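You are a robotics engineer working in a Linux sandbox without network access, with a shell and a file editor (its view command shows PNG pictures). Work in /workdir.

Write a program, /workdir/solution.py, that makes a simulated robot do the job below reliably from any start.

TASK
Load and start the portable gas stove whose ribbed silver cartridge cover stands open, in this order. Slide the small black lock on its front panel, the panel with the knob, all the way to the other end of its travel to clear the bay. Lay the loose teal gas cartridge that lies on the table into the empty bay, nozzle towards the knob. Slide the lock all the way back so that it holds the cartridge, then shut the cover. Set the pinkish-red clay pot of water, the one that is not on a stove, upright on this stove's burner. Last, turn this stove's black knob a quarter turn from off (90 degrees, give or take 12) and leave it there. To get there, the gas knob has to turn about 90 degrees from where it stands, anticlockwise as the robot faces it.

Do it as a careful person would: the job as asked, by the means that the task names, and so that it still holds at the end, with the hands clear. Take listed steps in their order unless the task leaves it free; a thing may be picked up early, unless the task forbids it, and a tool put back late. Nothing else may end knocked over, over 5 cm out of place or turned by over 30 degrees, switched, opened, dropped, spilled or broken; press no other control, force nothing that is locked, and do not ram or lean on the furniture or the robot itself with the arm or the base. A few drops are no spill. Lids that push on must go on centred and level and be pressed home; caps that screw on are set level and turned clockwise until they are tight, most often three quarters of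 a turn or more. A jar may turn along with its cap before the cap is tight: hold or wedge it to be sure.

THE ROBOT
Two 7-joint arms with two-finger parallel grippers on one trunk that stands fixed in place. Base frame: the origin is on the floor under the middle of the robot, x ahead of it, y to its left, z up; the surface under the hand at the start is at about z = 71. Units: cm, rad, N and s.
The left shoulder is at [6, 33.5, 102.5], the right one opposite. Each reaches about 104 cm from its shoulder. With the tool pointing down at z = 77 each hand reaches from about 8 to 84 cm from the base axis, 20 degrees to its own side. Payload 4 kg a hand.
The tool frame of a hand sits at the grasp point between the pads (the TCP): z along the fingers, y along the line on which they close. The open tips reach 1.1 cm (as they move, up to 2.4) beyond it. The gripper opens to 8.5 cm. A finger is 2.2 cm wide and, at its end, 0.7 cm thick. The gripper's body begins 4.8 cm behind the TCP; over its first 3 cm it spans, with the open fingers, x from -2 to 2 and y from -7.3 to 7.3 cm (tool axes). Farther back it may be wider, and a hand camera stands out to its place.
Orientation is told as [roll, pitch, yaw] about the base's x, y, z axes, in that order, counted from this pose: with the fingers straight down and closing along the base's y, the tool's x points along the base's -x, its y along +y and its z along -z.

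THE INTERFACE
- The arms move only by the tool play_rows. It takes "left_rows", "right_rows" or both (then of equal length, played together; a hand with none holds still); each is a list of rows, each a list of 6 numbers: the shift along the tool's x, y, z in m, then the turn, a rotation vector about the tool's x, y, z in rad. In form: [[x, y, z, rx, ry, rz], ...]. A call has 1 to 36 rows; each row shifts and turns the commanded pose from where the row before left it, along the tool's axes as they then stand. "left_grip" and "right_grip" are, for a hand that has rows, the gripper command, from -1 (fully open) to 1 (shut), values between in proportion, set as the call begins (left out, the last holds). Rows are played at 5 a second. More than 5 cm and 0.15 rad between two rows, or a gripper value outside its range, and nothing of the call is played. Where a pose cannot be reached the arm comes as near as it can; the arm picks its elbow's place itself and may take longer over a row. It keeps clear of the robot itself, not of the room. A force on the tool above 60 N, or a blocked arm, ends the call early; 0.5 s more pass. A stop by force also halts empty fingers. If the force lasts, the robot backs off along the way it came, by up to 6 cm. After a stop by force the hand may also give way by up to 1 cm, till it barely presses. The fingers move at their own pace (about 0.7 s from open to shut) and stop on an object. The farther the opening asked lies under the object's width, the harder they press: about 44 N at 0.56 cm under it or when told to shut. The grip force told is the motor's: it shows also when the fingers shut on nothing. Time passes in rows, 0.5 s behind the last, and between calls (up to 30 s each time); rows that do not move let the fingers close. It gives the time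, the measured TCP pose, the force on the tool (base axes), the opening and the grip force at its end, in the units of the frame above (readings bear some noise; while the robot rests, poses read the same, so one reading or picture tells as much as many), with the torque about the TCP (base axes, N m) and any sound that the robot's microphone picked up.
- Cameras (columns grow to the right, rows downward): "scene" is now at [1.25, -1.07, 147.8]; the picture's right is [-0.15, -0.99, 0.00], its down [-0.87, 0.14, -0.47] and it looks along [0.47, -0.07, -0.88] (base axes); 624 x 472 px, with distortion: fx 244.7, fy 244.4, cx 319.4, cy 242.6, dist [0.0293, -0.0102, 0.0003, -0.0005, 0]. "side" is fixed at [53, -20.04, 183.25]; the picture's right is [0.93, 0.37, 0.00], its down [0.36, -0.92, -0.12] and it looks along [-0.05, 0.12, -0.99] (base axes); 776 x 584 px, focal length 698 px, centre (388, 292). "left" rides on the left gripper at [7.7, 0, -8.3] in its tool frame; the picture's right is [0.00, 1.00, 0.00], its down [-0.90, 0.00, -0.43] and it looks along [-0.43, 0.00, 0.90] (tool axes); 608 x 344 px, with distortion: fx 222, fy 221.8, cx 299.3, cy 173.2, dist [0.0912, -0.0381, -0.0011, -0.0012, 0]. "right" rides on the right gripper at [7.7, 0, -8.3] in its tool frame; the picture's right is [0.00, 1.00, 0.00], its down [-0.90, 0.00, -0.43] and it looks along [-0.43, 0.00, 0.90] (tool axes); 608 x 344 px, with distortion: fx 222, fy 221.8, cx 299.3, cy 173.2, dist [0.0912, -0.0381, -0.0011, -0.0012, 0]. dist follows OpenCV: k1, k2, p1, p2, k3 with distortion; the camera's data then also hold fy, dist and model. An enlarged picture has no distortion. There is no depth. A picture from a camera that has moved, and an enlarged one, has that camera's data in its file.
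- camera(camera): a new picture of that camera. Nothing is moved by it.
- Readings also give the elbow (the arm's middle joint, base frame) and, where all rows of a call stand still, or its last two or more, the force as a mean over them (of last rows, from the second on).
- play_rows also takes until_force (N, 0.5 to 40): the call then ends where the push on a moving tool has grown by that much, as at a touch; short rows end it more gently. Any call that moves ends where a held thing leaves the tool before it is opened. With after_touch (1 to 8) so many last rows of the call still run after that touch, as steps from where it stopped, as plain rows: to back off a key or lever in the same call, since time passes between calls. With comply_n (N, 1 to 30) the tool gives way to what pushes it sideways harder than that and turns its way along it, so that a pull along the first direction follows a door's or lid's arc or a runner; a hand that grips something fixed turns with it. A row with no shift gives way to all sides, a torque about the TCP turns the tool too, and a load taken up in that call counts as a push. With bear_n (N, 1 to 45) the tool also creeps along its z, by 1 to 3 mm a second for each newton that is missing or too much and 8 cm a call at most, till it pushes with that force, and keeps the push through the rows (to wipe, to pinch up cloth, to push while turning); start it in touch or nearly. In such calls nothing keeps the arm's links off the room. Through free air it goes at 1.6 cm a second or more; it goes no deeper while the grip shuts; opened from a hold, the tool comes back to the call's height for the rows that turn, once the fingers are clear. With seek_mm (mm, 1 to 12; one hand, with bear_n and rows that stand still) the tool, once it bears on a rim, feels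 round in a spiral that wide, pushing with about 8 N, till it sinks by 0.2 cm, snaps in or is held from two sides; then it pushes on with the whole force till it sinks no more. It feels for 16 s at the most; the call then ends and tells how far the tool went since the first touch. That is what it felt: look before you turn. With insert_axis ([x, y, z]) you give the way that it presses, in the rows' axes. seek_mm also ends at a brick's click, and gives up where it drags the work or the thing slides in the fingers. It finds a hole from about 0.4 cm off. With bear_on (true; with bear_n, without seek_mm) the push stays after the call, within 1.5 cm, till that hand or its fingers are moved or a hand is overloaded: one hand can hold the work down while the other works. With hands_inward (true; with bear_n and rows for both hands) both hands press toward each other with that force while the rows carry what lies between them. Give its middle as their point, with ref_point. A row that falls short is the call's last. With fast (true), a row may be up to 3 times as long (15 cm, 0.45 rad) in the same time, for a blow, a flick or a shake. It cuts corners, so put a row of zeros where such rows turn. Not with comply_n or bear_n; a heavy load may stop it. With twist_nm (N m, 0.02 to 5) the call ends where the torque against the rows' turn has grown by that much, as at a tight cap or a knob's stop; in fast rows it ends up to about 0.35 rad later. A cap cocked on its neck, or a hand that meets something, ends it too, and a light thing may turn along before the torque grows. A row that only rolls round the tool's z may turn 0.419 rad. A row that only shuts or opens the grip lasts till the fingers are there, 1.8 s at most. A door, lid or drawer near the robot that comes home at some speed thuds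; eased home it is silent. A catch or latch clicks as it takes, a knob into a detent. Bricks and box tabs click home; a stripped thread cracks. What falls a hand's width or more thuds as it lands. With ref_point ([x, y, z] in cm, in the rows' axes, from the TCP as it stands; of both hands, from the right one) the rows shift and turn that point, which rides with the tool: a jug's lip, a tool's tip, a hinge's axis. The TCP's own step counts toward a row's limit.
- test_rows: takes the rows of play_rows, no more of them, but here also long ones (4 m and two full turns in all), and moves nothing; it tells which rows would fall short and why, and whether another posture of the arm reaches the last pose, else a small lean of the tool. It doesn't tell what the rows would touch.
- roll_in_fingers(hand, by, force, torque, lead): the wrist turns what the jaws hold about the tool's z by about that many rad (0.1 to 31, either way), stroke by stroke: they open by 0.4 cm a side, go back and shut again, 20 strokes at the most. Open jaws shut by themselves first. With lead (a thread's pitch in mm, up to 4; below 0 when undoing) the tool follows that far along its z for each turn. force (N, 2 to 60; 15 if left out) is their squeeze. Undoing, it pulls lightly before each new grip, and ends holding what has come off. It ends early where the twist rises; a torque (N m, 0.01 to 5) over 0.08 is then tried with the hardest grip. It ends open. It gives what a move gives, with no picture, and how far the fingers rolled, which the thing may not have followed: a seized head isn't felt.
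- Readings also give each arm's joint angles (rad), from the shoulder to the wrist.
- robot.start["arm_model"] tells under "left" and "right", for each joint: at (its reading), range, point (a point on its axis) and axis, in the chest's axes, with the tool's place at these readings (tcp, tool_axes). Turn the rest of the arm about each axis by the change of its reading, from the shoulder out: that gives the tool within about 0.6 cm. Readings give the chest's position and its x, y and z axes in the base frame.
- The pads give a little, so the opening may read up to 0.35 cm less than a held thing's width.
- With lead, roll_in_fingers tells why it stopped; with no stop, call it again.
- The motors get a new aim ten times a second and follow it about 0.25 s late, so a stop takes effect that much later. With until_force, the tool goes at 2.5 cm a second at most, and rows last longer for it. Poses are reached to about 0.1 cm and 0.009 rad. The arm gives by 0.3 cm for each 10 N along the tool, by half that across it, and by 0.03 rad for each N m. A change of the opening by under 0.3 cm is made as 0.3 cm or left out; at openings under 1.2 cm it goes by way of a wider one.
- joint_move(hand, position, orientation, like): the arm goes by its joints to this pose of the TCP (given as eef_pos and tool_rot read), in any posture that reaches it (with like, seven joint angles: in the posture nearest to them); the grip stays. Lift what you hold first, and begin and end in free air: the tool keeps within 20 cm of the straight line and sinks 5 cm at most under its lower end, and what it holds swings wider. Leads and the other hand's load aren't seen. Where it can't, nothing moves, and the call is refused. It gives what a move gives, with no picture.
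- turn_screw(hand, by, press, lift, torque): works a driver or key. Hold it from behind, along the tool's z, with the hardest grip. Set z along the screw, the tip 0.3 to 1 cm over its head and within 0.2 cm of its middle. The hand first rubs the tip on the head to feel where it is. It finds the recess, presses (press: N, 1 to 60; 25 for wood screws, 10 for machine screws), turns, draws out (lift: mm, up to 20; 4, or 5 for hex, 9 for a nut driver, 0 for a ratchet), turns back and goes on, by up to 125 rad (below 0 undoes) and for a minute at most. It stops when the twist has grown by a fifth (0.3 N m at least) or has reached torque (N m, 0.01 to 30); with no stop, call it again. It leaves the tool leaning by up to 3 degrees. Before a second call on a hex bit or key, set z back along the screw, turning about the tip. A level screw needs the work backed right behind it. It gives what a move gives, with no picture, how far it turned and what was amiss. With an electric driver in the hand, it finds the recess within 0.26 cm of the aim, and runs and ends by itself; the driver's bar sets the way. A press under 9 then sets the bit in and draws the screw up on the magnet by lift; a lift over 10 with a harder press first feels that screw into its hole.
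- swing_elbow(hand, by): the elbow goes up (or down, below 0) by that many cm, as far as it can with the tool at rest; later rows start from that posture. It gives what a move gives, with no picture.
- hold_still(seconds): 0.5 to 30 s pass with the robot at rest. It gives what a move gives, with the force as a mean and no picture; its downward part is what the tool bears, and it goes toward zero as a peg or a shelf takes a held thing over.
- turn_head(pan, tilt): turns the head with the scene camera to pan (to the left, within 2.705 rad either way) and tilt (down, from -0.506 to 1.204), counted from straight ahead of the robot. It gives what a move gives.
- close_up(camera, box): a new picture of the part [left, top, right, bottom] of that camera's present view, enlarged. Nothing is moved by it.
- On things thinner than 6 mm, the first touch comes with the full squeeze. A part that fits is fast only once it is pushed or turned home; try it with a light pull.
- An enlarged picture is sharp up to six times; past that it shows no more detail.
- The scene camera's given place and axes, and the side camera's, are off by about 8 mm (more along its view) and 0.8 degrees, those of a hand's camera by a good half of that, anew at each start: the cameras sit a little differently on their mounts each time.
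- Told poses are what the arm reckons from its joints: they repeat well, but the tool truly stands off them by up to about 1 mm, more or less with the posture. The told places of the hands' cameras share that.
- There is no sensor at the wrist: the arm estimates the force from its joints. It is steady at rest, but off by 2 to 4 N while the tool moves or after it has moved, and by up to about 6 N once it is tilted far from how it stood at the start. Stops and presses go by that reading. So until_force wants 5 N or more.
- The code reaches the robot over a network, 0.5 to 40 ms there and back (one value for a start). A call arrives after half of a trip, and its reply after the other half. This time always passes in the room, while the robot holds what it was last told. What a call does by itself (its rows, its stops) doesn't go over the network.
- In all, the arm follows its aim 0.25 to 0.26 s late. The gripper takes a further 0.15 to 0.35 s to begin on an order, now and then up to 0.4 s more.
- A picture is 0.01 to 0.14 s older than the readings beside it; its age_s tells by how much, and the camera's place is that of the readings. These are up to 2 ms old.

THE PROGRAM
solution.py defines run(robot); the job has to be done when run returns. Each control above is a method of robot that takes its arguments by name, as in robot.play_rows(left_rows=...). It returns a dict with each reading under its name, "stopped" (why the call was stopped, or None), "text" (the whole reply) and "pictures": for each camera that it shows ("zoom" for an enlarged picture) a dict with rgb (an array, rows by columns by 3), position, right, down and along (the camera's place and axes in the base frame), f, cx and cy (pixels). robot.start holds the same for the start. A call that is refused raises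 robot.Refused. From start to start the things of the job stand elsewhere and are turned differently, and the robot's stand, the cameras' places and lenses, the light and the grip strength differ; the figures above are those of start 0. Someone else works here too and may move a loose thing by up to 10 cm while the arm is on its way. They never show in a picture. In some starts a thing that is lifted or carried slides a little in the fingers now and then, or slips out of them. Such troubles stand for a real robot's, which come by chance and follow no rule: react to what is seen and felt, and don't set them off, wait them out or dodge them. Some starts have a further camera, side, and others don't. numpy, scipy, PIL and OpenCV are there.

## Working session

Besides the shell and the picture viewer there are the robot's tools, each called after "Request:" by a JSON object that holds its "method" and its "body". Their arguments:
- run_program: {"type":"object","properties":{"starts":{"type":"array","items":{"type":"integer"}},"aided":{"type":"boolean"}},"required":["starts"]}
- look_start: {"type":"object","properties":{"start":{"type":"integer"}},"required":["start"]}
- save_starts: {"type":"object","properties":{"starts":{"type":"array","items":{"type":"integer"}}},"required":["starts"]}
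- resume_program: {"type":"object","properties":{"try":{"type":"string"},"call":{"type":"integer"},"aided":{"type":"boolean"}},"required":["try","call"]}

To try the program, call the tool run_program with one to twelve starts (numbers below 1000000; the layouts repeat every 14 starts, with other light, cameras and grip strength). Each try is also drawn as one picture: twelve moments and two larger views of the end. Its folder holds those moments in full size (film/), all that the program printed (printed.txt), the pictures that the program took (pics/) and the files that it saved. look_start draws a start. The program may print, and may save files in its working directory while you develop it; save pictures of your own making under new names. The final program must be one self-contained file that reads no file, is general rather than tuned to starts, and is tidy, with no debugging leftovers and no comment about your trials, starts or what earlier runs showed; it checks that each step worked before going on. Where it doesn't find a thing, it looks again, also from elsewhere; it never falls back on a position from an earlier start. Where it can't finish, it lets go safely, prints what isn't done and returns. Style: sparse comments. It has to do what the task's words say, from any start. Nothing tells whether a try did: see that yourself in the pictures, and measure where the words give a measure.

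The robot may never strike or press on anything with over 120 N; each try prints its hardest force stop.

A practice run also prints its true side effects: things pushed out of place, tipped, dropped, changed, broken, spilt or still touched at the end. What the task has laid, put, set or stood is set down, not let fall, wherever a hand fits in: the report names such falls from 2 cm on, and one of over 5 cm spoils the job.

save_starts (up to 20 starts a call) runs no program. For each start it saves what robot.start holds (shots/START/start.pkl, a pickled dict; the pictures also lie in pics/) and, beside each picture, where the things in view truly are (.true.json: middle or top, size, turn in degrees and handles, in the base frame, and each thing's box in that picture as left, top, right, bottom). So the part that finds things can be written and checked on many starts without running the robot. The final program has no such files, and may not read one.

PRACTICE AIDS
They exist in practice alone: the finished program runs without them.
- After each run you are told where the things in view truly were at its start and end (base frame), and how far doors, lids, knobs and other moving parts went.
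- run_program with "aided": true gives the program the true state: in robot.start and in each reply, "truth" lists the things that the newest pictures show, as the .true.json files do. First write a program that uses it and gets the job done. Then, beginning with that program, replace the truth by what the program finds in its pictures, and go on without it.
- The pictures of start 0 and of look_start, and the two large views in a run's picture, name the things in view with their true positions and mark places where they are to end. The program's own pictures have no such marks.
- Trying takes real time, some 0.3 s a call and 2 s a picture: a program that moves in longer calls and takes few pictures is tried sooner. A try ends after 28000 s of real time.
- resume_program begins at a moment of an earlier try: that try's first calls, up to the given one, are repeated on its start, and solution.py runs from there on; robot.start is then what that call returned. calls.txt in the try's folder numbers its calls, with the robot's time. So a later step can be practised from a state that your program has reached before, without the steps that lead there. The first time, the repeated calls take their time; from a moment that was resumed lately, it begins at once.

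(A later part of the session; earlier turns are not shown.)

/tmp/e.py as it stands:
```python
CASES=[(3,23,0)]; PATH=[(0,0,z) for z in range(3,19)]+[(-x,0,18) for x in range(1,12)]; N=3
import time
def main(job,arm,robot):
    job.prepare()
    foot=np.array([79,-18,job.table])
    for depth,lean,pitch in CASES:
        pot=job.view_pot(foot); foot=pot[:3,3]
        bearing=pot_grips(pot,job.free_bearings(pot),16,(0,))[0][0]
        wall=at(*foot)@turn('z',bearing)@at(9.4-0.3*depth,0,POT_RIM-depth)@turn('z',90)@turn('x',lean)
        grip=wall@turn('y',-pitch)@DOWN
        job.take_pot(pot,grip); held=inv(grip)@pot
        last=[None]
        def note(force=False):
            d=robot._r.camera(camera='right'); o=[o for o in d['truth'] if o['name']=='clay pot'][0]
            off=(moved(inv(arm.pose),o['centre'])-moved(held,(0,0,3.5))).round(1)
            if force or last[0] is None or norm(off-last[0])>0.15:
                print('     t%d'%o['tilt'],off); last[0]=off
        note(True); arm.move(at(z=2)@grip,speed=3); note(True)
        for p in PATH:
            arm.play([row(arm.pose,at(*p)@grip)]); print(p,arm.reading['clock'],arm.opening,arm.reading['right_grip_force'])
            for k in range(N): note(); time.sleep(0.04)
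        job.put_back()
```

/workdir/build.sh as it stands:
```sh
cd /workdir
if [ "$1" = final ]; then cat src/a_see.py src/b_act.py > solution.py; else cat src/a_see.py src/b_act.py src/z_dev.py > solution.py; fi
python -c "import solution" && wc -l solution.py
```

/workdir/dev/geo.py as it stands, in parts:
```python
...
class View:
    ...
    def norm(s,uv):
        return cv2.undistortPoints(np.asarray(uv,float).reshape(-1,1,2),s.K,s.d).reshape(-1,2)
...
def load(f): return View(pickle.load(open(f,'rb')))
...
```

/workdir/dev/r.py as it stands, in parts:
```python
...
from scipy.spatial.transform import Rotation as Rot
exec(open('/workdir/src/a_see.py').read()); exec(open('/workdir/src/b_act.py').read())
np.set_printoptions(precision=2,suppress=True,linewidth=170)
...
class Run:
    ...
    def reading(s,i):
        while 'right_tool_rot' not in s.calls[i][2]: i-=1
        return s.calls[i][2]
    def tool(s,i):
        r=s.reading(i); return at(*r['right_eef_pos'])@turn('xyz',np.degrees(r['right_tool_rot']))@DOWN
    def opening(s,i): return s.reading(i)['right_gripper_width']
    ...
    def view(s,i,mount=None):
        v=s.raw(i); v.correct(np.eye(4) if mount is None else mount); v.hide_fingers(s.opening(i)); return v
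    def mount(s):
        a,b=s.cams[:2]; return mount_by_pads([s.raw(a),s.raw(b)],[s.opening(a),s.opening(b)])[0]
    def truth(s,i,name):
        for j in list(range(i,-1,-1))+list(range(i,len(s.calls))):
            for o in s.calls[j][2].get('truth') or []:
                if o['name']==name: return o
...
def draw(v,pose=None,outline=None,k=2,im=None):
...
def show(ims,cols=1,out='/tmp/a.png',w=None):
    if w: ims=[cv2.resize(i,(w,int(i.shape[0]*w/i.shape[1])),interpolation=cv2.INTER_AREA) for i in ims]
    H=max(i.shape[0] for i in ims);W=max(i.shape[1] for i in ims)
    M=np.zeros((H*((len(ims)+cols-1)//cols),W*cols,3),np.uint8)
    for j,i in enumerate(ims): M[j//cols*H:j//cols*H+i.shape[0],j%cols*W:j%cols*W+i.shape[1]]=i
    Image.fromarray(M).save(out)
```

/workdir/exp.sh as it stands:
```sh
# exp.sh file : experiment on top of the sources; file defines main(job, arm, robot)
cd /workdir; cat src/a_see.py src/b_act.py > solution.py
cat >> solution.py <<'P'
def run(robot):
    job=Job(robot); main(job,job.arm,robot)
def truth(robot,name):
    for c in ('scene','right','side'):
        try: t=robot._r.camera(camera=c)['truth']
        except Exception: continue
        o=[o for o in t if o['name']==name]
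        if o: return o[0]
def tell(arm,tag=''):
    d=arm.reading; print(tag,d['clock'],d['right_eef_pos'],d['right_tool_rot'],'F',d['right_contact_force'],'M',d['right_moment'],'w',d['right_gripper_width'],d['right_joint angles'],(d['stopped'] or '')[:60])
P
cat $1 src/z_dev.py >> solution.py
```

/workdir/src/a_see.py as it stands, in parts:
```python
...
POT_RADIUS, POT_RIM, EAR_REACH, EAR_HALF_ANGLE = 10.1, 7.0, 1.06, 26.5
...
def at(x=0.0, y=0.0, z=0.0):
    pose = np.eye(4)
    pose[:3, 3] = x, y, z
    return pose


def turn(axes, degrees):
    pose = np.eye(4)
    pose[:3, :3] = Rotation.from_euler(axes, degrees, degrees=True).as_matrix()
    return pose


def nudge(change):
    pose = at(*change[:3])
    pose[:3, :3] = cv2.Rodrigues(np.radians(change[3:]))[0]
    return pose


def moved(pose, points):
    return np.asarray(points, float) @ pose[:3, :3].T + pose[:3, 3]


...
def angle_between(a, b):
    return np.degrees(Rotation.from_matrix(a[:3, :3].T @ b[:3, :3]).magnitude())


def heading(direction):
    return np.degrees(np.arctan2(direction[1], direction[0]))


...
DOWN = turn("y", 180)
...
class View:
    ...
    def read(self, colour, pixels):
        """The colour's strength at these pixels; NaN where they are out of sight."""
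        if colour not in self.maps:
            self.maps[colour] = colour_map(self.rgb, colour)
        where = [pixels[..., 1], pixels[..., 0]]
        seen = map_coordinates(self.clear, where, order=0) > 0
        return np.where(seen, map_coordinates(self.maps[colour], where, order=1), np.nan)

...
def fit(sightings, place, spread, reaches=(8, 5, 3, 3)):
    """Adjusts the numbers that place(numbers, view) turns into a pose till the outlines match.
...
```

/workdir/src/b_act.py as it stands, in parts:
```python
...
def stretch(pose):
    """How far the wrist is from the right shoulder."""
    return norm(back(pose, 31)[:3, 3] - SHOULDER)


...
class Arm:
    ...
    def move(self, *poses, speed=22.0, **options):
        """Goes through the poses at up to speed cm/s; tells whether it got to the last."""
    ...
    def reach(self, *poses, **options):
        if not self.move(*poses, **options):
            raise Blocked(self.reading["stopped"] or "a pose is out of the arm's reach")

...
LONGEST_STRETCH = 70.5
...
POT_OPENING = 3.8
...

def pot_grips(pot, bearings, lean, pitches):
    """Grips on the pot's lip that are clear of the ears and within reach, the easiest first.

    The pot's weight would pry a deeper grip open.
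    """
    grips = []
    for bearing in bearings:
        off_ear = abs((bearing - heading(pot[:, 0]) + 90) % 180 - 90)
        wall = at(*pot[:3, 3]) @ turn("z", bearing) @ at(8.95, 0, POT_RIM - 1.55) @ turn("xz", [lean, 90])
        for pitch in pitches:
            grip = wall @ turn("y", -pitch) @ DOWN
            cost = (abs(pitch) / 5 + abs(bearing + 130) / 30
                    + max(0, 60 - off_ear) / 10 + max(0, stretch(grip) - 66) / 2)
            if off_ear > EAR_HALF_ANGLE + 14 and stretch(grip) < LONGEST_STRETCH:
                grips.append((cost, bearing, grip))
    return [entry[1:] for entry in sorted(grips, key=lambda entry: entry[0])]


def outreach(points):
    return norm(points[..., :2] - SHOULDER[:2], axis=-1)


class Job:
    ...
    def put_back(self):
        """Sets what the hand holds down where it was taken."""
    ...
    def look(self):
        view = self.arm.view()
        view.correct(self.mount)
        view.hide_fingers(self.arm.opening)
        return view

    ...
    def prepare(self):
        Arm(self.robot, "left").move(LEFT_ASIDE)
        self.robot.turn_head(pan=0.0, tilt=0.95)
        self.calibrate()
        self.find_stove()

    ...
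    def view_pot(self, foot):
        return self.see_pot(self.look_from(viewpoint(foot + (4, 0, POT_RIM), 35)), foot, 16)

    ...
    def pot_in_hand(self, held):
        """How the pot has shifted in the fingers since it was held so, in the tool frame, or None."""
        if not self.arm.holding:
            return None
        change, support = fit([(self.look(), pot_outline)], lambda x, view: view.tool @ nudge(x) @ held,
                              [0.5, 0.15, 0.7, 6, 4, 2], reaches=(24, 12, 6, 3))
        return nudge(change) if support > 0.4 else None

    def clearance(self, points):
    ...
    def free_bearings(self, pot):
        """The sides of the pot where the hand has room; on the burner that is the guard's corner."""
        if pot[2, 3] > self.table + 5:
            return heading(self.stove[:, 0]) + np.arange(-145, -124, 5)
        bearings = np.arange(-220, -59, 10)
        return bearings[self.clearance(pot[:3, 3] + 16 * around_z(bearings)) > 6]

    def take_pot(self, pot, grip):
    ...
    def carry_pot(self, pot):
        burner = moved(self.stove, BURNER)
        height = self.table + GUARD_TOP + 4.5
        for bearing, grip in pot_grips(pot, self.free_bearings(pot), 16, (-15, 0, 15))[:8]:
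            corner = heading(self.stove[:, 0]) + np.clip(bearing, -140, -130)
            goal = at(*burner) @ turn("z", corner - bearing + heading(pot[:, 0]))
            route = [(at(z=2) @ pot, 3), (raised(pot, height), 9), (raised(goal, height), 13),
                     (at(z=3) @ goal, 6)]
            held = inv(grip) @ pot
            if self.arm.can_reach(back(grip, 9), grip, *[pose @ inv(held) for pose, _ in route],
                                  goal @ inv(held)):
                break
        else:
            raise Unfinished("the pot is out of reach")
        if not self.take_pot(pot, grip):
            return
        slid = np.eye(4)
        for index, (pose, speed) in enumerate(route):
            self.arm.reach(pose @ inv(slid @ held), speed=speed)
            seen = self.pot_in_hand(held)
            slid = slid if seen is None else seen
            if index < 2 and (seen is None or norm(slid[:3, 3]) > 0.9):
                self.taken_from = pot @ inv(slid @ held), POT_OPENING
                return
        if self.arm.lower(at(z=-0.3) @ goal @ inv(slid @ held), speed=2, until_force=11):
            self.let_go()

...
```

Request:
{"method": "resume_program", "body": {"try": "043_start207", "call": 99, "aided": true}}

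```text
start 207: the program ran to its end; ended at 213 s after 150 calls; force stops 0; side effects: none; picture: runs/048_start207/film.png
truly, at the start (base frame, cm): cartridge lock middle [43.9, 6.1, 78.2], slid to 4.2 (shut 0.0, open 4.2); gas cartridge middle [52.8, -17.0, 74.2], turned -90.0 degrees; first stove cartridge bay top [51.1, 4.2, 72.9], turned -86.0 degrees; cartridge cover middle [51.8, -4.2, 77.3], turned to 100.0 degrees (shut 0.0, open 100.0); clay pot middle [90.4, -13.7, 74.5], turned -80.0 degrees; first stove burner top [48.7, 21.2, 80.9], turned -86.0 degrees; gas knob middle [36.0, 2.9, 76.1], turned to 0.0 degrees (shut 0.0, open 100.0); wind guard middle [48.7, 21.2, 80.9], turned -86.0 degrees; gas stove middle [49.0, 16.4, 76.0], turned -86.0 degrees; folded hand towel middle [46.1, 43.1, 72.2], its own corners [[36.7, 48.3, 71.3], [36.6, 47.5, 71.9], [35.7, 46.6, 72.4], [37.3, 48.3, 73.0]], 27% lying open
truly, at the end (base frame, cm): cartridge lock middle [43.9, 6.1, 78.2], slid to 4.2 (shut 0.0, open 4.2); gas cartridge middle [51.0, 3.9, 76.2], turned -85.0 degrees; cartridge cover middle [51.2, 2.7, 78.9], turned to -0.0 degrees (shut 0.0, open 100.0); clay pot middle [78.9, -17.9, 74.5], turned -76.0 degrees; first stove burner top [48.7, 21.2, 80.9], turned -86.0 degrees; gas knob middle [36.0, 2.9, 76.1], turned to -0.0 degrees (shut 0.0, open 100.0); wooden pestle middle [48.1, 67.2, 85.1], turned -100.0 degrees; folded hand towel middle [46.1, 43.1, 72.2], its own corners [[36.7, 48.3, 71.3], [36.6, 47.5, 71.9], [35.7, 46.6, 72.4], [37.3, 48.3, 73.0]], 27% lying open; wind guard middle [48.7, 21.2, 80.9], turned -86.0 degrees; wooden mortar middle [46.7, 70.4, 79.4], turned -50.0 degrees
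truly, parts that move: cartridge lock slides from 0 (shut) to 42 (open) mm: 42 at the start, 42 to 42 on the way, 42 at the end; cartridge cover turns from 0 (shut) to 100 (open) degrees: 100 at the start, -0 to 100 on the way, -0 at the end; gas knob turns from 0 (shut) to 100 (open) degrees: 0 at the start, 0 to 0 on the way, -0 at the end
     t0 [ 0.2  0.1 -0. ]
     t1 [ 0.2  0.2 -0.1]
(0, 0, 3) 175.7 0.95 24.1
(0, 0, 4) 176.7 0.95 23.8
     t1 [ 0.3  0.1 -0. ]
(0, 0, 5) 177.6 0.95 23.3
(0, 0, 6) 178.5 0.95 23.9
(0, 0, 7) 179.4 0.95 24.0
(0, 0, 8) 180.3 0.95 23.5
(0, 0, 9) 181.2 0.95 23.9
(0, 0, 10) 182.1 0.95 24.0
     t1 [ 0.2  0.2 -0.1]
(0, 0, 11) 182.9 0.95 23.9
(0, 0, 12) 183.8 0.95 23.7
(0, 0, 13) 184.7 0.95 23.6
(0, 0, 14) 185.6 0.95 23.7
(0, 0, 15) 186.5 0.95 23.7
(0, 0, 16) 187.4 0.95 24.0
(0, 0, 17) 188.3 0.95 23.9
     t1 [ 0.1  0.1 -0. ]
(0, 0, 18) 189.2 0.95 23.9
(-1, 0, 18) 190.1 0.95 23.5
(-2, 0, 18) 191.0 0.95 24.1
(-3, 0, 18) 192.0 0.95 24.0
(-4, 0, 18) 193.1 0.95 24.1
(-5, 0, 18) 194.0 0.95 24.2
(-6, 0, 18) 194.9 0.95 23.8
     t0 [0.2 0.2 0.1]
(-7, 0, 18) 195.8 0.95 23.8
     t1 [ 0.3  0.1 -0.1]
(-8, 0, 18) 196.8 0.95 23.6
(-9, 0, 18) 197.7 0.95 24.1
     t1 [ 0.2  0.2 -0. ]
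(-10, 0, 18) 198.6 0.95 23.7
(-11, 0, 18) 199.4 0.95 24.0
```

```bash
cd /workdir && cat > dev/slide.py <<'E'
def main(job,arm,robot):
    job.prepare()
    foot=np.array([79,-18,job.table])
    for depth,lean,pitch in CASES:
        pot=job.view_pot(foot); foot=pot[:3,3]
        bearing=pot_grips(pot,job.free_bearings(pot),16,(0,))[0][0]
        wall=at(*foot)@turn('z',bearing)@at(9.4-0.3*depth,0,POT_RIM-depth)@turn('z',90)@turn('x',lean)
        grip=wall@turn('y',-pitch)@DOWN
        job.take_pot(pot,grip); held=inv(grip)@pot
        def note():
            o=truth(robot,'clay pot'); job.look()
            print(arm.reading['clock'],'%.2f F%.0f t%d'%(arm.opening,arm.reading['right_grip_force'],o['tilt']),(moved(inv(arm.pose),o['centre'])-moved(held,(0,0,3.5))).round(1),end=' | ')
        note(); arm.move(at(z=2)@grip,speed=3); note()
        for p in ((0,0,17),(-10,0,17),(0,0,17),(-10,0,10),(0,0,4)):
            if not arm.move(at(*p)@grip,speed=9): print(arm.reading['stopped'])
            note()
        print(); job.put_back()
E
(echo "CASES=[(2.2,19,0)]*2"; cat dev/slide.py) > /tmp/e.py; sh exp.sh /tmp/e.py
```

```text
(no output)
```

Request:
{"method": "resume_program", "body": {"try": "043_start207", "call": 99, "aided": true}}

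```text
start 207: the program ran to its end; ended at 239 s after 90 calls; force stops 0; side effects: none; picture: runs/049_start207/film.png
truly, at the start (base frame, cm): cartridge lock middle [43.9, 6.1, 78.2], slid to 4.2 (shut 0.0, open 4.2); gas cartridge middle [52.8, -17.0, 74.2], turned -90.0 degrees; first stove cartridge bay top [51.1, 4.2, 72.9], turned -86.0 degrees; cartridge cover middle [51.8, -4.2, 77.3], turned to 100.0 degrees (shut 0.0, open 100.0); clay pot middle [90.4, -13.7, 74.5], turned -80.0 degrees; first stove burner top [48.7, 21.2, 80.9], turned -86.0 degrees; gas knob middle [36.0, 2.9, 76.1], turned to 0.0 degrees (shut 0.0, open 100.0); wind guard middle [48.7, 21.2, 80.9], turned -86.0 degrees; gas stove middle [49.0, 16.4, 76.0], turned -86.0 degrees; folded hand towel middle [46.1, 43.1, 72.2], its own corners [[36.7, 48.3, 71.3], [36.6, 47.5, 71.9], [35.7, 46.6, 72.4], [37.3, 48.3, 73.0]], 27% lying open
truly, at the end (base frame, cm): cartridge lock middle [43.9, 6.1, 78.2], slid to 4.2 (shut 0.0, open 4.2); gas cartridge middle [51.0, 3.9, 76.2], turned -85.0 degrees; cartridge cover middle [51.2, 2.7, 78.9], turned to -0.0 degrees (shut 0.0, open 100.0); clay pot middle [79.1, -17.8, 74.5], turned -76.0 degrees; first stove burner top [48.7, 21.2, 80.9], turned -86.0 degrees; gas knob middle [36.0, 2.9, 76.1], turned to -0.0 degrees (shut 0.0, open 100.0); wooden pestle middle [48.1, 67.2, 85.1], turned -100.0 degrees; folded hand towel middle [46.1, 43.1, 72.2], its own corners [[36.7, 48.3, 71.3], [36.6, 47.5, 71.9], [35.7, 46.6, 72.4], [37.3, 48.3, 73.0]], 27% lying open; wind guard middle [48.7, 21.2, 80.9], turned -86.0 degrees; wooden mortar middle [46.7, 70.4, 79.4], turned -50.0 degrees
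truly, parts that move: cartridge lock slides from 0 (shut) to 42 (open) mm: 42 at the start, 42 to 42 on the way, 42 at the end; cartridge cover turns from 0 (shut) to 100 (open) degrees: 100 at the start, -0 to 100 on the way, -0 at the end; gas knob turns from 0 (shut) to 100 (open) degrees: 0 at the start, 0 to 0 on the way, -0 at the end
172.0 0.81 F24 t0 [0.3 0.1 0.1] | 174.7 0.81 F24 t0 [0.3 0.2 0.1] | 178.0 0.81 F24 t0 [0.2 0.1 0.1] | 180.6 0.81 F24 t0 [0.3 0.2 0. ] | 183.4 0.81 F24 t0 [0.3 0.1 0.1] | 186.4 0.81 F24 t0 [0.3 0.2 0.1] | 189.4 0.81 F24 t0 [0.2 0.2 0.1] | 
213.6 0.81 F23 t0 [0.1 0.2 0.1] | 216.3 0.81 F23 t0 [0.1 0.2 0. ] | 219.8 0.84 F24 t0 [-0.   0.1  0. ] | 222.4 0.84 F24 t0 [0.  0.2 0.1] | 224.9 0.84 F24 t0 [0.1 0.1 0.1] | 227.9 0.84 F24 t1 [0.1 0.2 0.1] | 230.8 0.84 F24 t0 [0.  0.2 0.1] |
```

```bash
cd /workdir && grep -n "camera right\|pot_in_hand\|take_pot\|view_pot" runs/046*/log.txt | head -22 | cut -c1-140; cat > /tmp/t2.py <<'E'
exec(open('/workdir/dev/r.py').read())
import re
def cases(tag):
    r=Run(tag); m=r.mount(); pot=held=None
    for line in open(r.dir+'/log.txt'):
        a=re.match(r'\s*\S+ #(\d+) (== view_pot|== take_pot|pot_in_hand) (.*)',line)
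        if not a: continue
        i=int(a[1])
        if a[2]=='== view_pot' and a[3]!='None':
            x=[float(v) for v in re.findall(r'-?\d+\.\d+',a[3])]; pot=at(*x[:3])@turn('xyz',x[3:])
        elif a[2]=='== take_pot': held=inv(r.tool(i))@pot
        elif a[2]=='pot_in_hand':
            t=[o for o in r.calls[i][2].get('truth') or [] if o['name']=='clay pot']
            if t and r.calls[i][0]=='camera': yield i,r.view(i,m),held,t[0],r.opening(i)
if __name__=='__main__':
    ims=[]
    for tag,k in (('043_start207',1),('043_start211',1),('046_start207',2),('046_start207',0)):
        i,v,held,t,w=list(cases(tag))[k]
        g=v.tool@at(z=0.3)@turn('x',t['tilt'])@held
        print(i,w,t['tilt'],moved(g,(0,0,3.5))-t['centre'])
        ims.append(draw(v,g,pot_outline))
    show(ims,2,w=800)
E
cp /tmp/t2.py dev/potcases.py; python /tmp/t2.py
```

```text
4:141.7 #6   camera right lock=4.2 cartridge=([51.0, 3.9, 76.2], -85.0, 90) cover=-0.0 pot=([78.9, -18.1, 74.5], -77.0, 0) knob=-0.0 guard=(
6:143.2 #8   camera right
11:149.0 #12   camera right
13:150.7 #15   camera right
17:153.7 #19   camera right
21:157.0 #23   camera right
27:160.8 #26   camera right
29:160.8 #26 == view_pot [78.95 -18.11 71.03 | 0.0 0.0 102.5]
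32:166.2 #30   camera right
36:170.9 #32   camera right
40:172.2 #33 == take_pot True
41:172.2 #34   camera right pot=([78.8, -17.9, 74.6], -76.0, 1)
42:172.2 #34 pot_in_hand [0.15 0.06 -0.34 | -1.0 -0.1 -0.1]
44:174.9 #36   camera right pot=([78.9, -17.7, 76.9], -75.0, 2)
45:174.9 #36 pot_in_hand [0.09 0.09 -0.34 | -0.7 0.1 -0.4]
47:178.7 #38   camera right pot=([78.4, -18.4, 88.0], -75.0, 17)
48:178.7 #38 pot_in_hand [0.39 -0.32 1.07 | 1.6 -3.4 -1.6]
50:181.3 #40   camera right pot=([68.4, -18.4, 88.0], -75.0, 17)
51:181.3 #40 pot_in_hand None
53:183.9 #42   camera right pot=([78.5, -18.3, 88.1], -75.0, 16)
54:183.9 #42 pot_in_hand [0.59 -0.30 0.31 | -1.1 -0.9 -2.0]
56:187.0 #44   camera right pot=([68.4, -18.3, 81.2], -74.0, 16)
111 2.27 17 [ 0.18 -0.19  0.45]
115 1.83 11 [ 0.32 -0.22  0.14]
38 1.48 17 [-0.05 -0.25  0.8 ]
34 0.59 1 [ 0.18 -0.18 -0.52]
```

View /tmp/a.png

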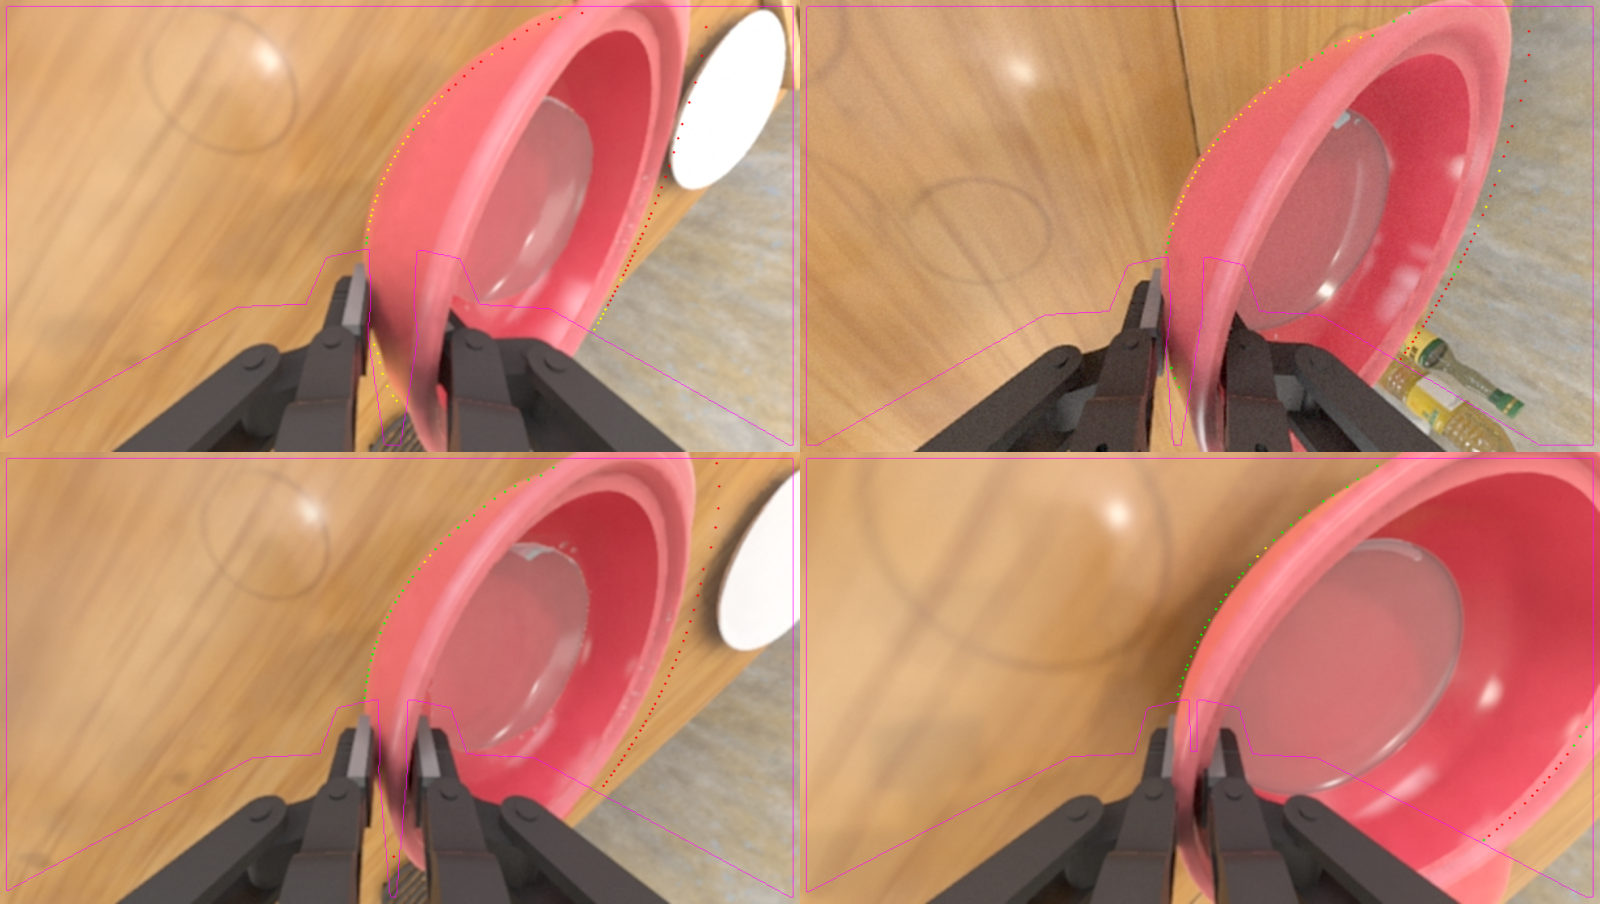

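```bash
cd /workdir && cat > /tmp/t3.py <<'E'
__name__='x'; exec(open('/workdir/dev/potcases.py').read())
def est(v,held):
    fits=[]
    for sag,slide in product((0,8,16,24),(0,1)):
        start=np.array([0,0,slide,sag,0,0])
        change,support=fit([(v,pot_outline)],lambda x,view:view.tool@nudge(start+x)@held,[0.5,0.3,0.7,6,4,2],reaches=(24,12,6,3))
        fits.append((support,nudge(start+change)))
    return max(fits,key=lambda e:e[0]),[round(f[0],2) for f in fits]
for tag in ('043_start207','043_start211','046_start207','028_start102','043_start209','043_start210'):
    for i,v,held,t,w in list(cases(tag))[:14]:
        t0=time.time(); (s,M),al=est(v,held); p=v.tool@M@held
        print(tag[4:],i,w,'true',t['tilt'],'est %.0f'%np.degrees(np.arccos(p[2,2])),(moved(p,(0,0,3.55))-t['centre']).round(1),'s %.2f'%s,vec(M).round(1),'%.1fs'%(time.time()-t0),al[0])
E
python /tmp/t3.py
```

```text
start207 109 0.95 true 0 est 0 [ 0.  -0.2  0.2] s 1.00 [ 0.1 -0.  -0.  -0.1  0.2 -0.4] 0.5s 1.0
start207 111 2.27 true 17 est 17 [0.1 0.  0.1] s 0.94 [ 0.1 -0.1  0.7 16.9 -0.  -0.7] 0.6s 0.49
start207 133 0.92 true 1 est 1 [ 0.1 -0.2  0.1] s 1.00 [-0.1  0.1 -0.  -0.1  0.  -0. ] 0.6s 1.0
start207 135 0.92 true 0 est 1 [ 0.  -0.2  0.2] s 1.00 [ 0.   0.1 -0.2  0.4  0.2  0.1] 0.5s 1.0
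start207 137 0.92 true 0 est 1 [-0.2 -0.2  0.3] s 1.00 [ 0.1  0.  -0.4  0.8  1.  -0.2] 0.6s 1.0
start207 139 0.92 true 0 est 1 [ 0.  -0.1  0.1] s 0.98 [ 0.  -0.   0.1 -0.6  0.7  0.1] 0.5s 0.98
start211 113 1.01 true 0 est 1 [-0.1 -0.1  0.2] s 0.98 [-0.  -0.  -0.3  1.2 -0.3 -0.8] 0.6s 0.98
start211 115 1.83 true 11 est 10 [ 0.2 -0.2 -0.1] s 0.95 [-0.  -0.1  0.4 12.1 -0.5 -0.2] 0.5s 0.51
start211 141 1.01 true 0 est 1 [ 0.  -0.1  0.1] s 1.00 [ 0.   0.  -0.   0.4 -0.9 -0.7] 0.6s 0.98
start211 143 1.25 true 3 est 3 [ 0.  -0.1  0.2] s 0.98 [-0.1 -0.  -0.1  3.8  0.2 -1.2] 0.6s 0.98
start211 145 1.83 true 8 est 7 [ 0.3  0.1 -0.2] s 0.92 [-0.1 -0.1  0.6 11.2 -0.3 -0.7] 0.7s 0.57
start211 147 1.83 true 12 est 11 [ 0.2 -0.  -0.1] s 0.97 [-0.1 -0.2  0.4 11.7 -0.3 -1. ] 0.7s 0.66
start207 34 0.59 true 1 est 0 [ 0.  -0.2  0.3] s 1.00 [ 0.1  0.  -0.3 -0.   0.4 -0.3] 0.6s 1.0
start207 36 0.59 true 2 est 1 [ 0.  -0.2  0.2] s 1.00 [ 0.1  0.  -0.2  0.1  0.5 -0.1] 0.6s 1.0
start207 38 1.48 true 17 est 16 [ 0.2 -0.  -0.1] s 0.95 [-0.   0.   1.4 16.5 -0.5 -0.4] 0.5s 0.44
start207 40 1.48 true 17 est 16 [ 0.2 -0.1 -0.2] s 0.93 [-0.   0.   1.3 16.8 -0.4 -0.5] 0.5s 0.43
start207 42 1.43 true 16 est 15 [ 0.2 -0.1 -0.1] s 0.96 [-0.   0.   1.3 16.5 -0.3 -0.6] 0.5s 0.39
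start207 44 1.43 true 16 est 16 [ 0.2 -0.1 -0.2] s 0.94 [-0.1 -0.   1.3 16.5 -0.1 -0.7] 0.5s 0.4
start207 46 1.01 true 7 est 7 [ 0.1 -0.1  0.1] s 0.93 [-0.1 -0.   1.1  8.4  0.1 -0.7] 0.5s 0.56
start207 62 0.59 true 0 est 1 [-0.  -0.2  0.2] s 1.00 [-0.   0.  -0.3  0.2  0.5  0.3] 0.6s 1.0
start207 64 0.59 true 2 est 1 [-0.  -0.2  0.3] s 1.00 [-0.1 -0.  -0.4  0.4  0.5  0.3] 0.5s 1.0
start207 66 0.59 true 1 est 1 [ 0.  -0.2  0.3] s 1.00 [-0.1  0.  -0.3  0.4  0.2  0.2] 0.5s 1.0
start207 68 0.59 true 1 est 1 [-0.  -0.2  0.3] s 1.00 [-0.   0.1 -0.3  0.4  0.4 -0. ] 0.5s 1.0
start207 70 0.59 true 1 est 1 [-0.  -0.2  0.3] s 1.00 [-0.   0.  -0.3  0.4  0.3  0.1] 0.6s 1.0
start207 72 0.59 true 1 est 1 [-0.1 -0.1  0.2] s 1.00 [-0.   0.  -0.4  0.7  0.4  0.2] 0.6s 1.0
start207 74 0.59 true 2 est 1 [-0.1 -0.2  0.4] s 1.00 [-0.  -0.   0.2  0.6  0.4  0.4] 0.6s 1.0
start102 113 0.99 true 1 est 1 [-0.   0.   0.1] s 1.00 [-0.3  0.1 -0.1  0.9 -0.1  0.7] 0.6s 1.0
start102 115 1.06 true 0 est 0 [-0.  -0.   0.1] s 1.00 [-0.3  0.1 -0.1  1.3 -0.1  0.8] 0.5s 1.0
start102 117 1.82 true 12 est 11 [-0.1 -0.   0.1] s 0.94 [-0.3 -0.1  0.2 12.1  0.6  0.3] 0.6s 0.7
start102 119 1.82 true 17 est 16 [-0.1  0.  -0. ] s 0.85 [-0.3 -0.2  0.3 11.8  0.3  0.3] 0.5s 0.58
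start209 110 1.01 true 2 est 2 [-0.  -0.1  0.3] s 0.98 [-0.1  0.3 -0.3  0.5 -0.7  2.8] 0.8s 0.98
start209 112 1.01 true 1 est 2 [0.1 0.1 0.1] s 0.98 [-0.2  0.4  0.1 -0.3  0.2  2.3] 0.6s 0.98
start209 114 1.01 true 1 est 1 [ 0.  -0.   0.2] s 0.98 [-0.2  0.2 -0.1 -0.  -0.5  2.5] 0.7s 0.98
start209 116 1.01 true 1 est 1 [-0.2 -0.2  0.4] s 0.96 [-0.1  0.2 -0.6  1.3 -0.7  2. ] 0.8s 0.96
start210 109 1.19 true 2 est 2 [0. 0. 0.] s 1.00 [-0.   0.2  0.1 -0.  -0.2  1.2] 0.5s 1.0
start210 111 1.19 true 1 est 0 [ 0.1  0.1 -0.1] s 1.00 [ 0.1  0.3  0.3 -0.5 -0.5  1.6] 0.5s 1.0
start210 113 1.19 true 1 est 0 [0.1 0.1 0.1] s 0.96 [ 0.2  0.2  0.2 -0.4 -0.8  2. ] 0.7s 0.96
start210 115 1.19 true 1 est 1 [-0.1 -0.1  0.2] s 0.94 [-0.1  0.1 -0.2  0.5  0.   0.5] 0.6s 0.94
```

```bash
cd /workdir && python - <<'E'
p='src/b_act.py'; s=open(p).read()
a=s.index('def pot_grips('); b=s.index('def outreach(')
s=s[:a]+'''def pot_grips(pot, bearings, lean, pitches):
    """Grips on the pot's wall that are clear of the ears and within reach, the easiest first.

    The pot's weight would pry a deeper grip open, and a shallower one leaves no room for a slide.
    """
    grips = []
    for bearing, pitch in product(bearings, pitches):
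        off_ear = abs((bearing - heading(pot[:, 0]) + 90) % 180 - 90)
        wall = at(*pot[:3, 3]) @ turn("z", bearing) @ at(8.8, 0, POT_RIM - 2.1)
        grip = wall @ turn("yxz", [-pitch, lean, 90]) @ DOWN
        cost = (abs(pitch) / 5 + abs(bearing + 130) / 30
                + max(0, 60 - off_ear) / 10 + max(0, stretch(grip) - 66) / 2)
        if off_ear > EAR_HALF_ANGLE + 14 and stretch(grip) < LONGEST_STRETCH:
            grips.append((cost, bearing, grip))
    return [entry[1:] for entry in sorted(grips, key=lambda entry: entry[0])]


'''+s[b:]
s=s.replace("self.free_bearings(pot), 16, (-15, 0, 15))","self.free_bearings(pot), 18.5, (-15, 0, 15))")
s=s.replace("GUARD_TOP + 4.5","GUARD_TOP + 6")
s=s.replace('''        change, support = fit([(self.look(), pot_outline)], lambda x, view: view.tool @ nudge(x) @ held,
                              [0.5, 0.15, 0.7, 6, 4, 2], reaches=(24, 12, 6, 3))
        return nudge(change) if support > 0.4 else None
''','''        sightings, best = [(self.look(), pot_outline)], (0.5, None)
        for sag, slide in product((0, 8, 16, 24), (0, 1)):
            guess = np.array([0, 0, slide, sag, 0, 0])
            change, support = fit(sightings, lambda x, view: view.tool @ nudge(guess + x) @ held,
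                                  [0.5, 0.3, 0.7, 6, 4, 2], reaches=(24, 12, 6, 3))
            if support > best[0]:
                best = support, nudge(guess + change)
            if support > 0.85:
                break
        return best[1]
''')
s=s.replace('''            seen = self.pot_in_hand(held)
            slid = slid if seen is None else seen
            if index < 2 and (seen is None or norm(slid[:3, 3]) > 0.9):
                self.taken_from = pot @ inv(slid @ held), POT_OPENING
                return
''','''            before, seen = slid, self.pot_in_hand(held)
            slid = before if seen is None else seen
            if angle_between(before, slid) > 4:
                self.arm.reach(pose @ inv(slid @ held), speed=6)
            if index < 2 and (seen is None or slid[2, 3] > 0.7):
                self.taken_from = pot @ inv(slid @ held), POT_OPENING
                return
''')
open(p,'w').write(s)
E
python - <<'E'
exec(open('/workdir/dev/r.py').read())
print(np.allclose(turn("yxz",[-15,16,90]),turn("z",90)@turn("x",16)@turn("y",-15)))
E
sh build.sh; cat > dev/brief.sh <<'E'
# brief.sh RUNPREFIX : one line per try with the notable events
for d in /workdir/runs/$1*; do
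python - $d <<'P'
import sys,re,pickle
d=sys.argv[1]; L=open(d+'/log.txt').read(); c=pickle.load(open(d+'/calls.pkl','rb'))
F=max(r.get('right_grip_force',0) or 0 for n,k,r in c)
n=lambda p:len(re.findall(p,L))
pot=[[float(x) for x in re.findall(r'-?\d+\.\d+',m)] for m in re.findall(r'pot_in_hand (\[.*\])',L)]
cart=[[float(x) for x in re.findall(r'-?\d+\.\d+',m)] for m in re.findall(r'== cartridge_in_hand (\[.*\])',L)]
print(d.split('/')[-1],'F%.0f'%F,'find_cart',n('== find_cartridge'),'shift',n('== shift_c'),'open',n('== open_cover'),'left',n('left the tool'),'tow',n('== tow_pot'),'take_pot',n('== take_pot'),'lock',n('lock_place'),'knob',n('== twist_knob'),
 'cart pitch %.0f'%max([abs(x[4]) for x in cart]+[0]),'pot slide %.1f sag %.0f'%(max([x[2] for x in pot]+[-9]),max([abs(x[3]) for x in pot]+[0])),'none',n('in_hand None'),'thud',n('thud'),'joint',n('joint_move'),open(d+'/printed.txt').read().strip().split('\n')[-1][:70])
P
done
E
sh dev/brief.sh 043
```

```text
True
1286 solution.py
043_start201 F36 find_cart 1 shift 0 open 0 left 0 tow 1 take_pot 2 lock 5 knob 1 cart pitch 1 pot slide 0.1 sag 1 none 0 thud 1 joint 0 Done.
043_start202 F36 find_cart 1 shift 0 open 0 left 0 tow 1 take_pot 2 lock 5 knob 1 cart pitch 0 pot slide 0.3 sag 2 none 0 thud 1 joint 0 Done.
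043_start203 F26 find_cart 1 shift 0 open 0 left 0 tow 1 take_pot 2 lock 5 knob 1 cart pitch 1 pot slide 0.1 sag 1 none 0 thud 1 joint 0 Done.
043_start204 F34 find_cart 1 shift 0 open 0 left 0 tow 0 take_pot 1 lock 5 knob 1 cart pitch 1 pot slide 0.1 sag 1 none 0 thud 1 joint 0 Done.
043_start205 F33 find_cart 1 shift 0 open 0 left 0 tow 1 take_pot 2 lock 5 knob 1 cart pitch 1 pot slide 0.1 sag 1 none 0 thud 1 joint 0 Done.
043_start206 F33 find_cart 1 shift 0 open 0 left 0 tow 1 take_pot 2 lock 5 knob 1 cart pitch 1 pot slide -0.1 sag 1 none 0 thud 1 joint 0 Done.
043_start207 F24 find_cart 1 shift 0 open 0 left 0 tow 1 take_pot 3 lock 5 knob 1 cart pitch 7 pot slide 0.1 sag 1 none 1 thud 1 joint 0 Done.
043_start208 F34 find_cart 3 shift 1 open 0 left 0 tow 1 take_pot 2 lock 6 knob 1 cart pitch 9 pot slide -0.1 sag 1 none 0 thud 1 joint 0 Done.
043_start209 F46 find_cart 1 shift 0 open 0 left 0 tow 1 take_pot 2 lock 5 knob 1 cart pitch 2 pot slide 0.1 sag 2 none 0 thud 1 joint 0 Done.
043_start210 F33 find_cart 2 shift 0 open 0 left 0 tow 0 take_pot 1 lock 6 knob 1 cart pitch 1 pot slide 0.2 sag 1 none 0 thud 1 joint 0 Done.
043_start211 F21 find_cart 1 shift 0 open 0 left 0 tow 1 take_pot 3 lock 5 knob 1 cart pitch 2 pot slide 1.8 sag 6 none 0 thud 1 joint 0 Done.
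043_start212 F37 find_cart 1 shift 0 open 0 left 0 tow 0 take_pot 1 lock 5 knob 1 cart pitch 1 pot slide 0.2 sag 2 none 0 thud 1 joint 0 Done.
```

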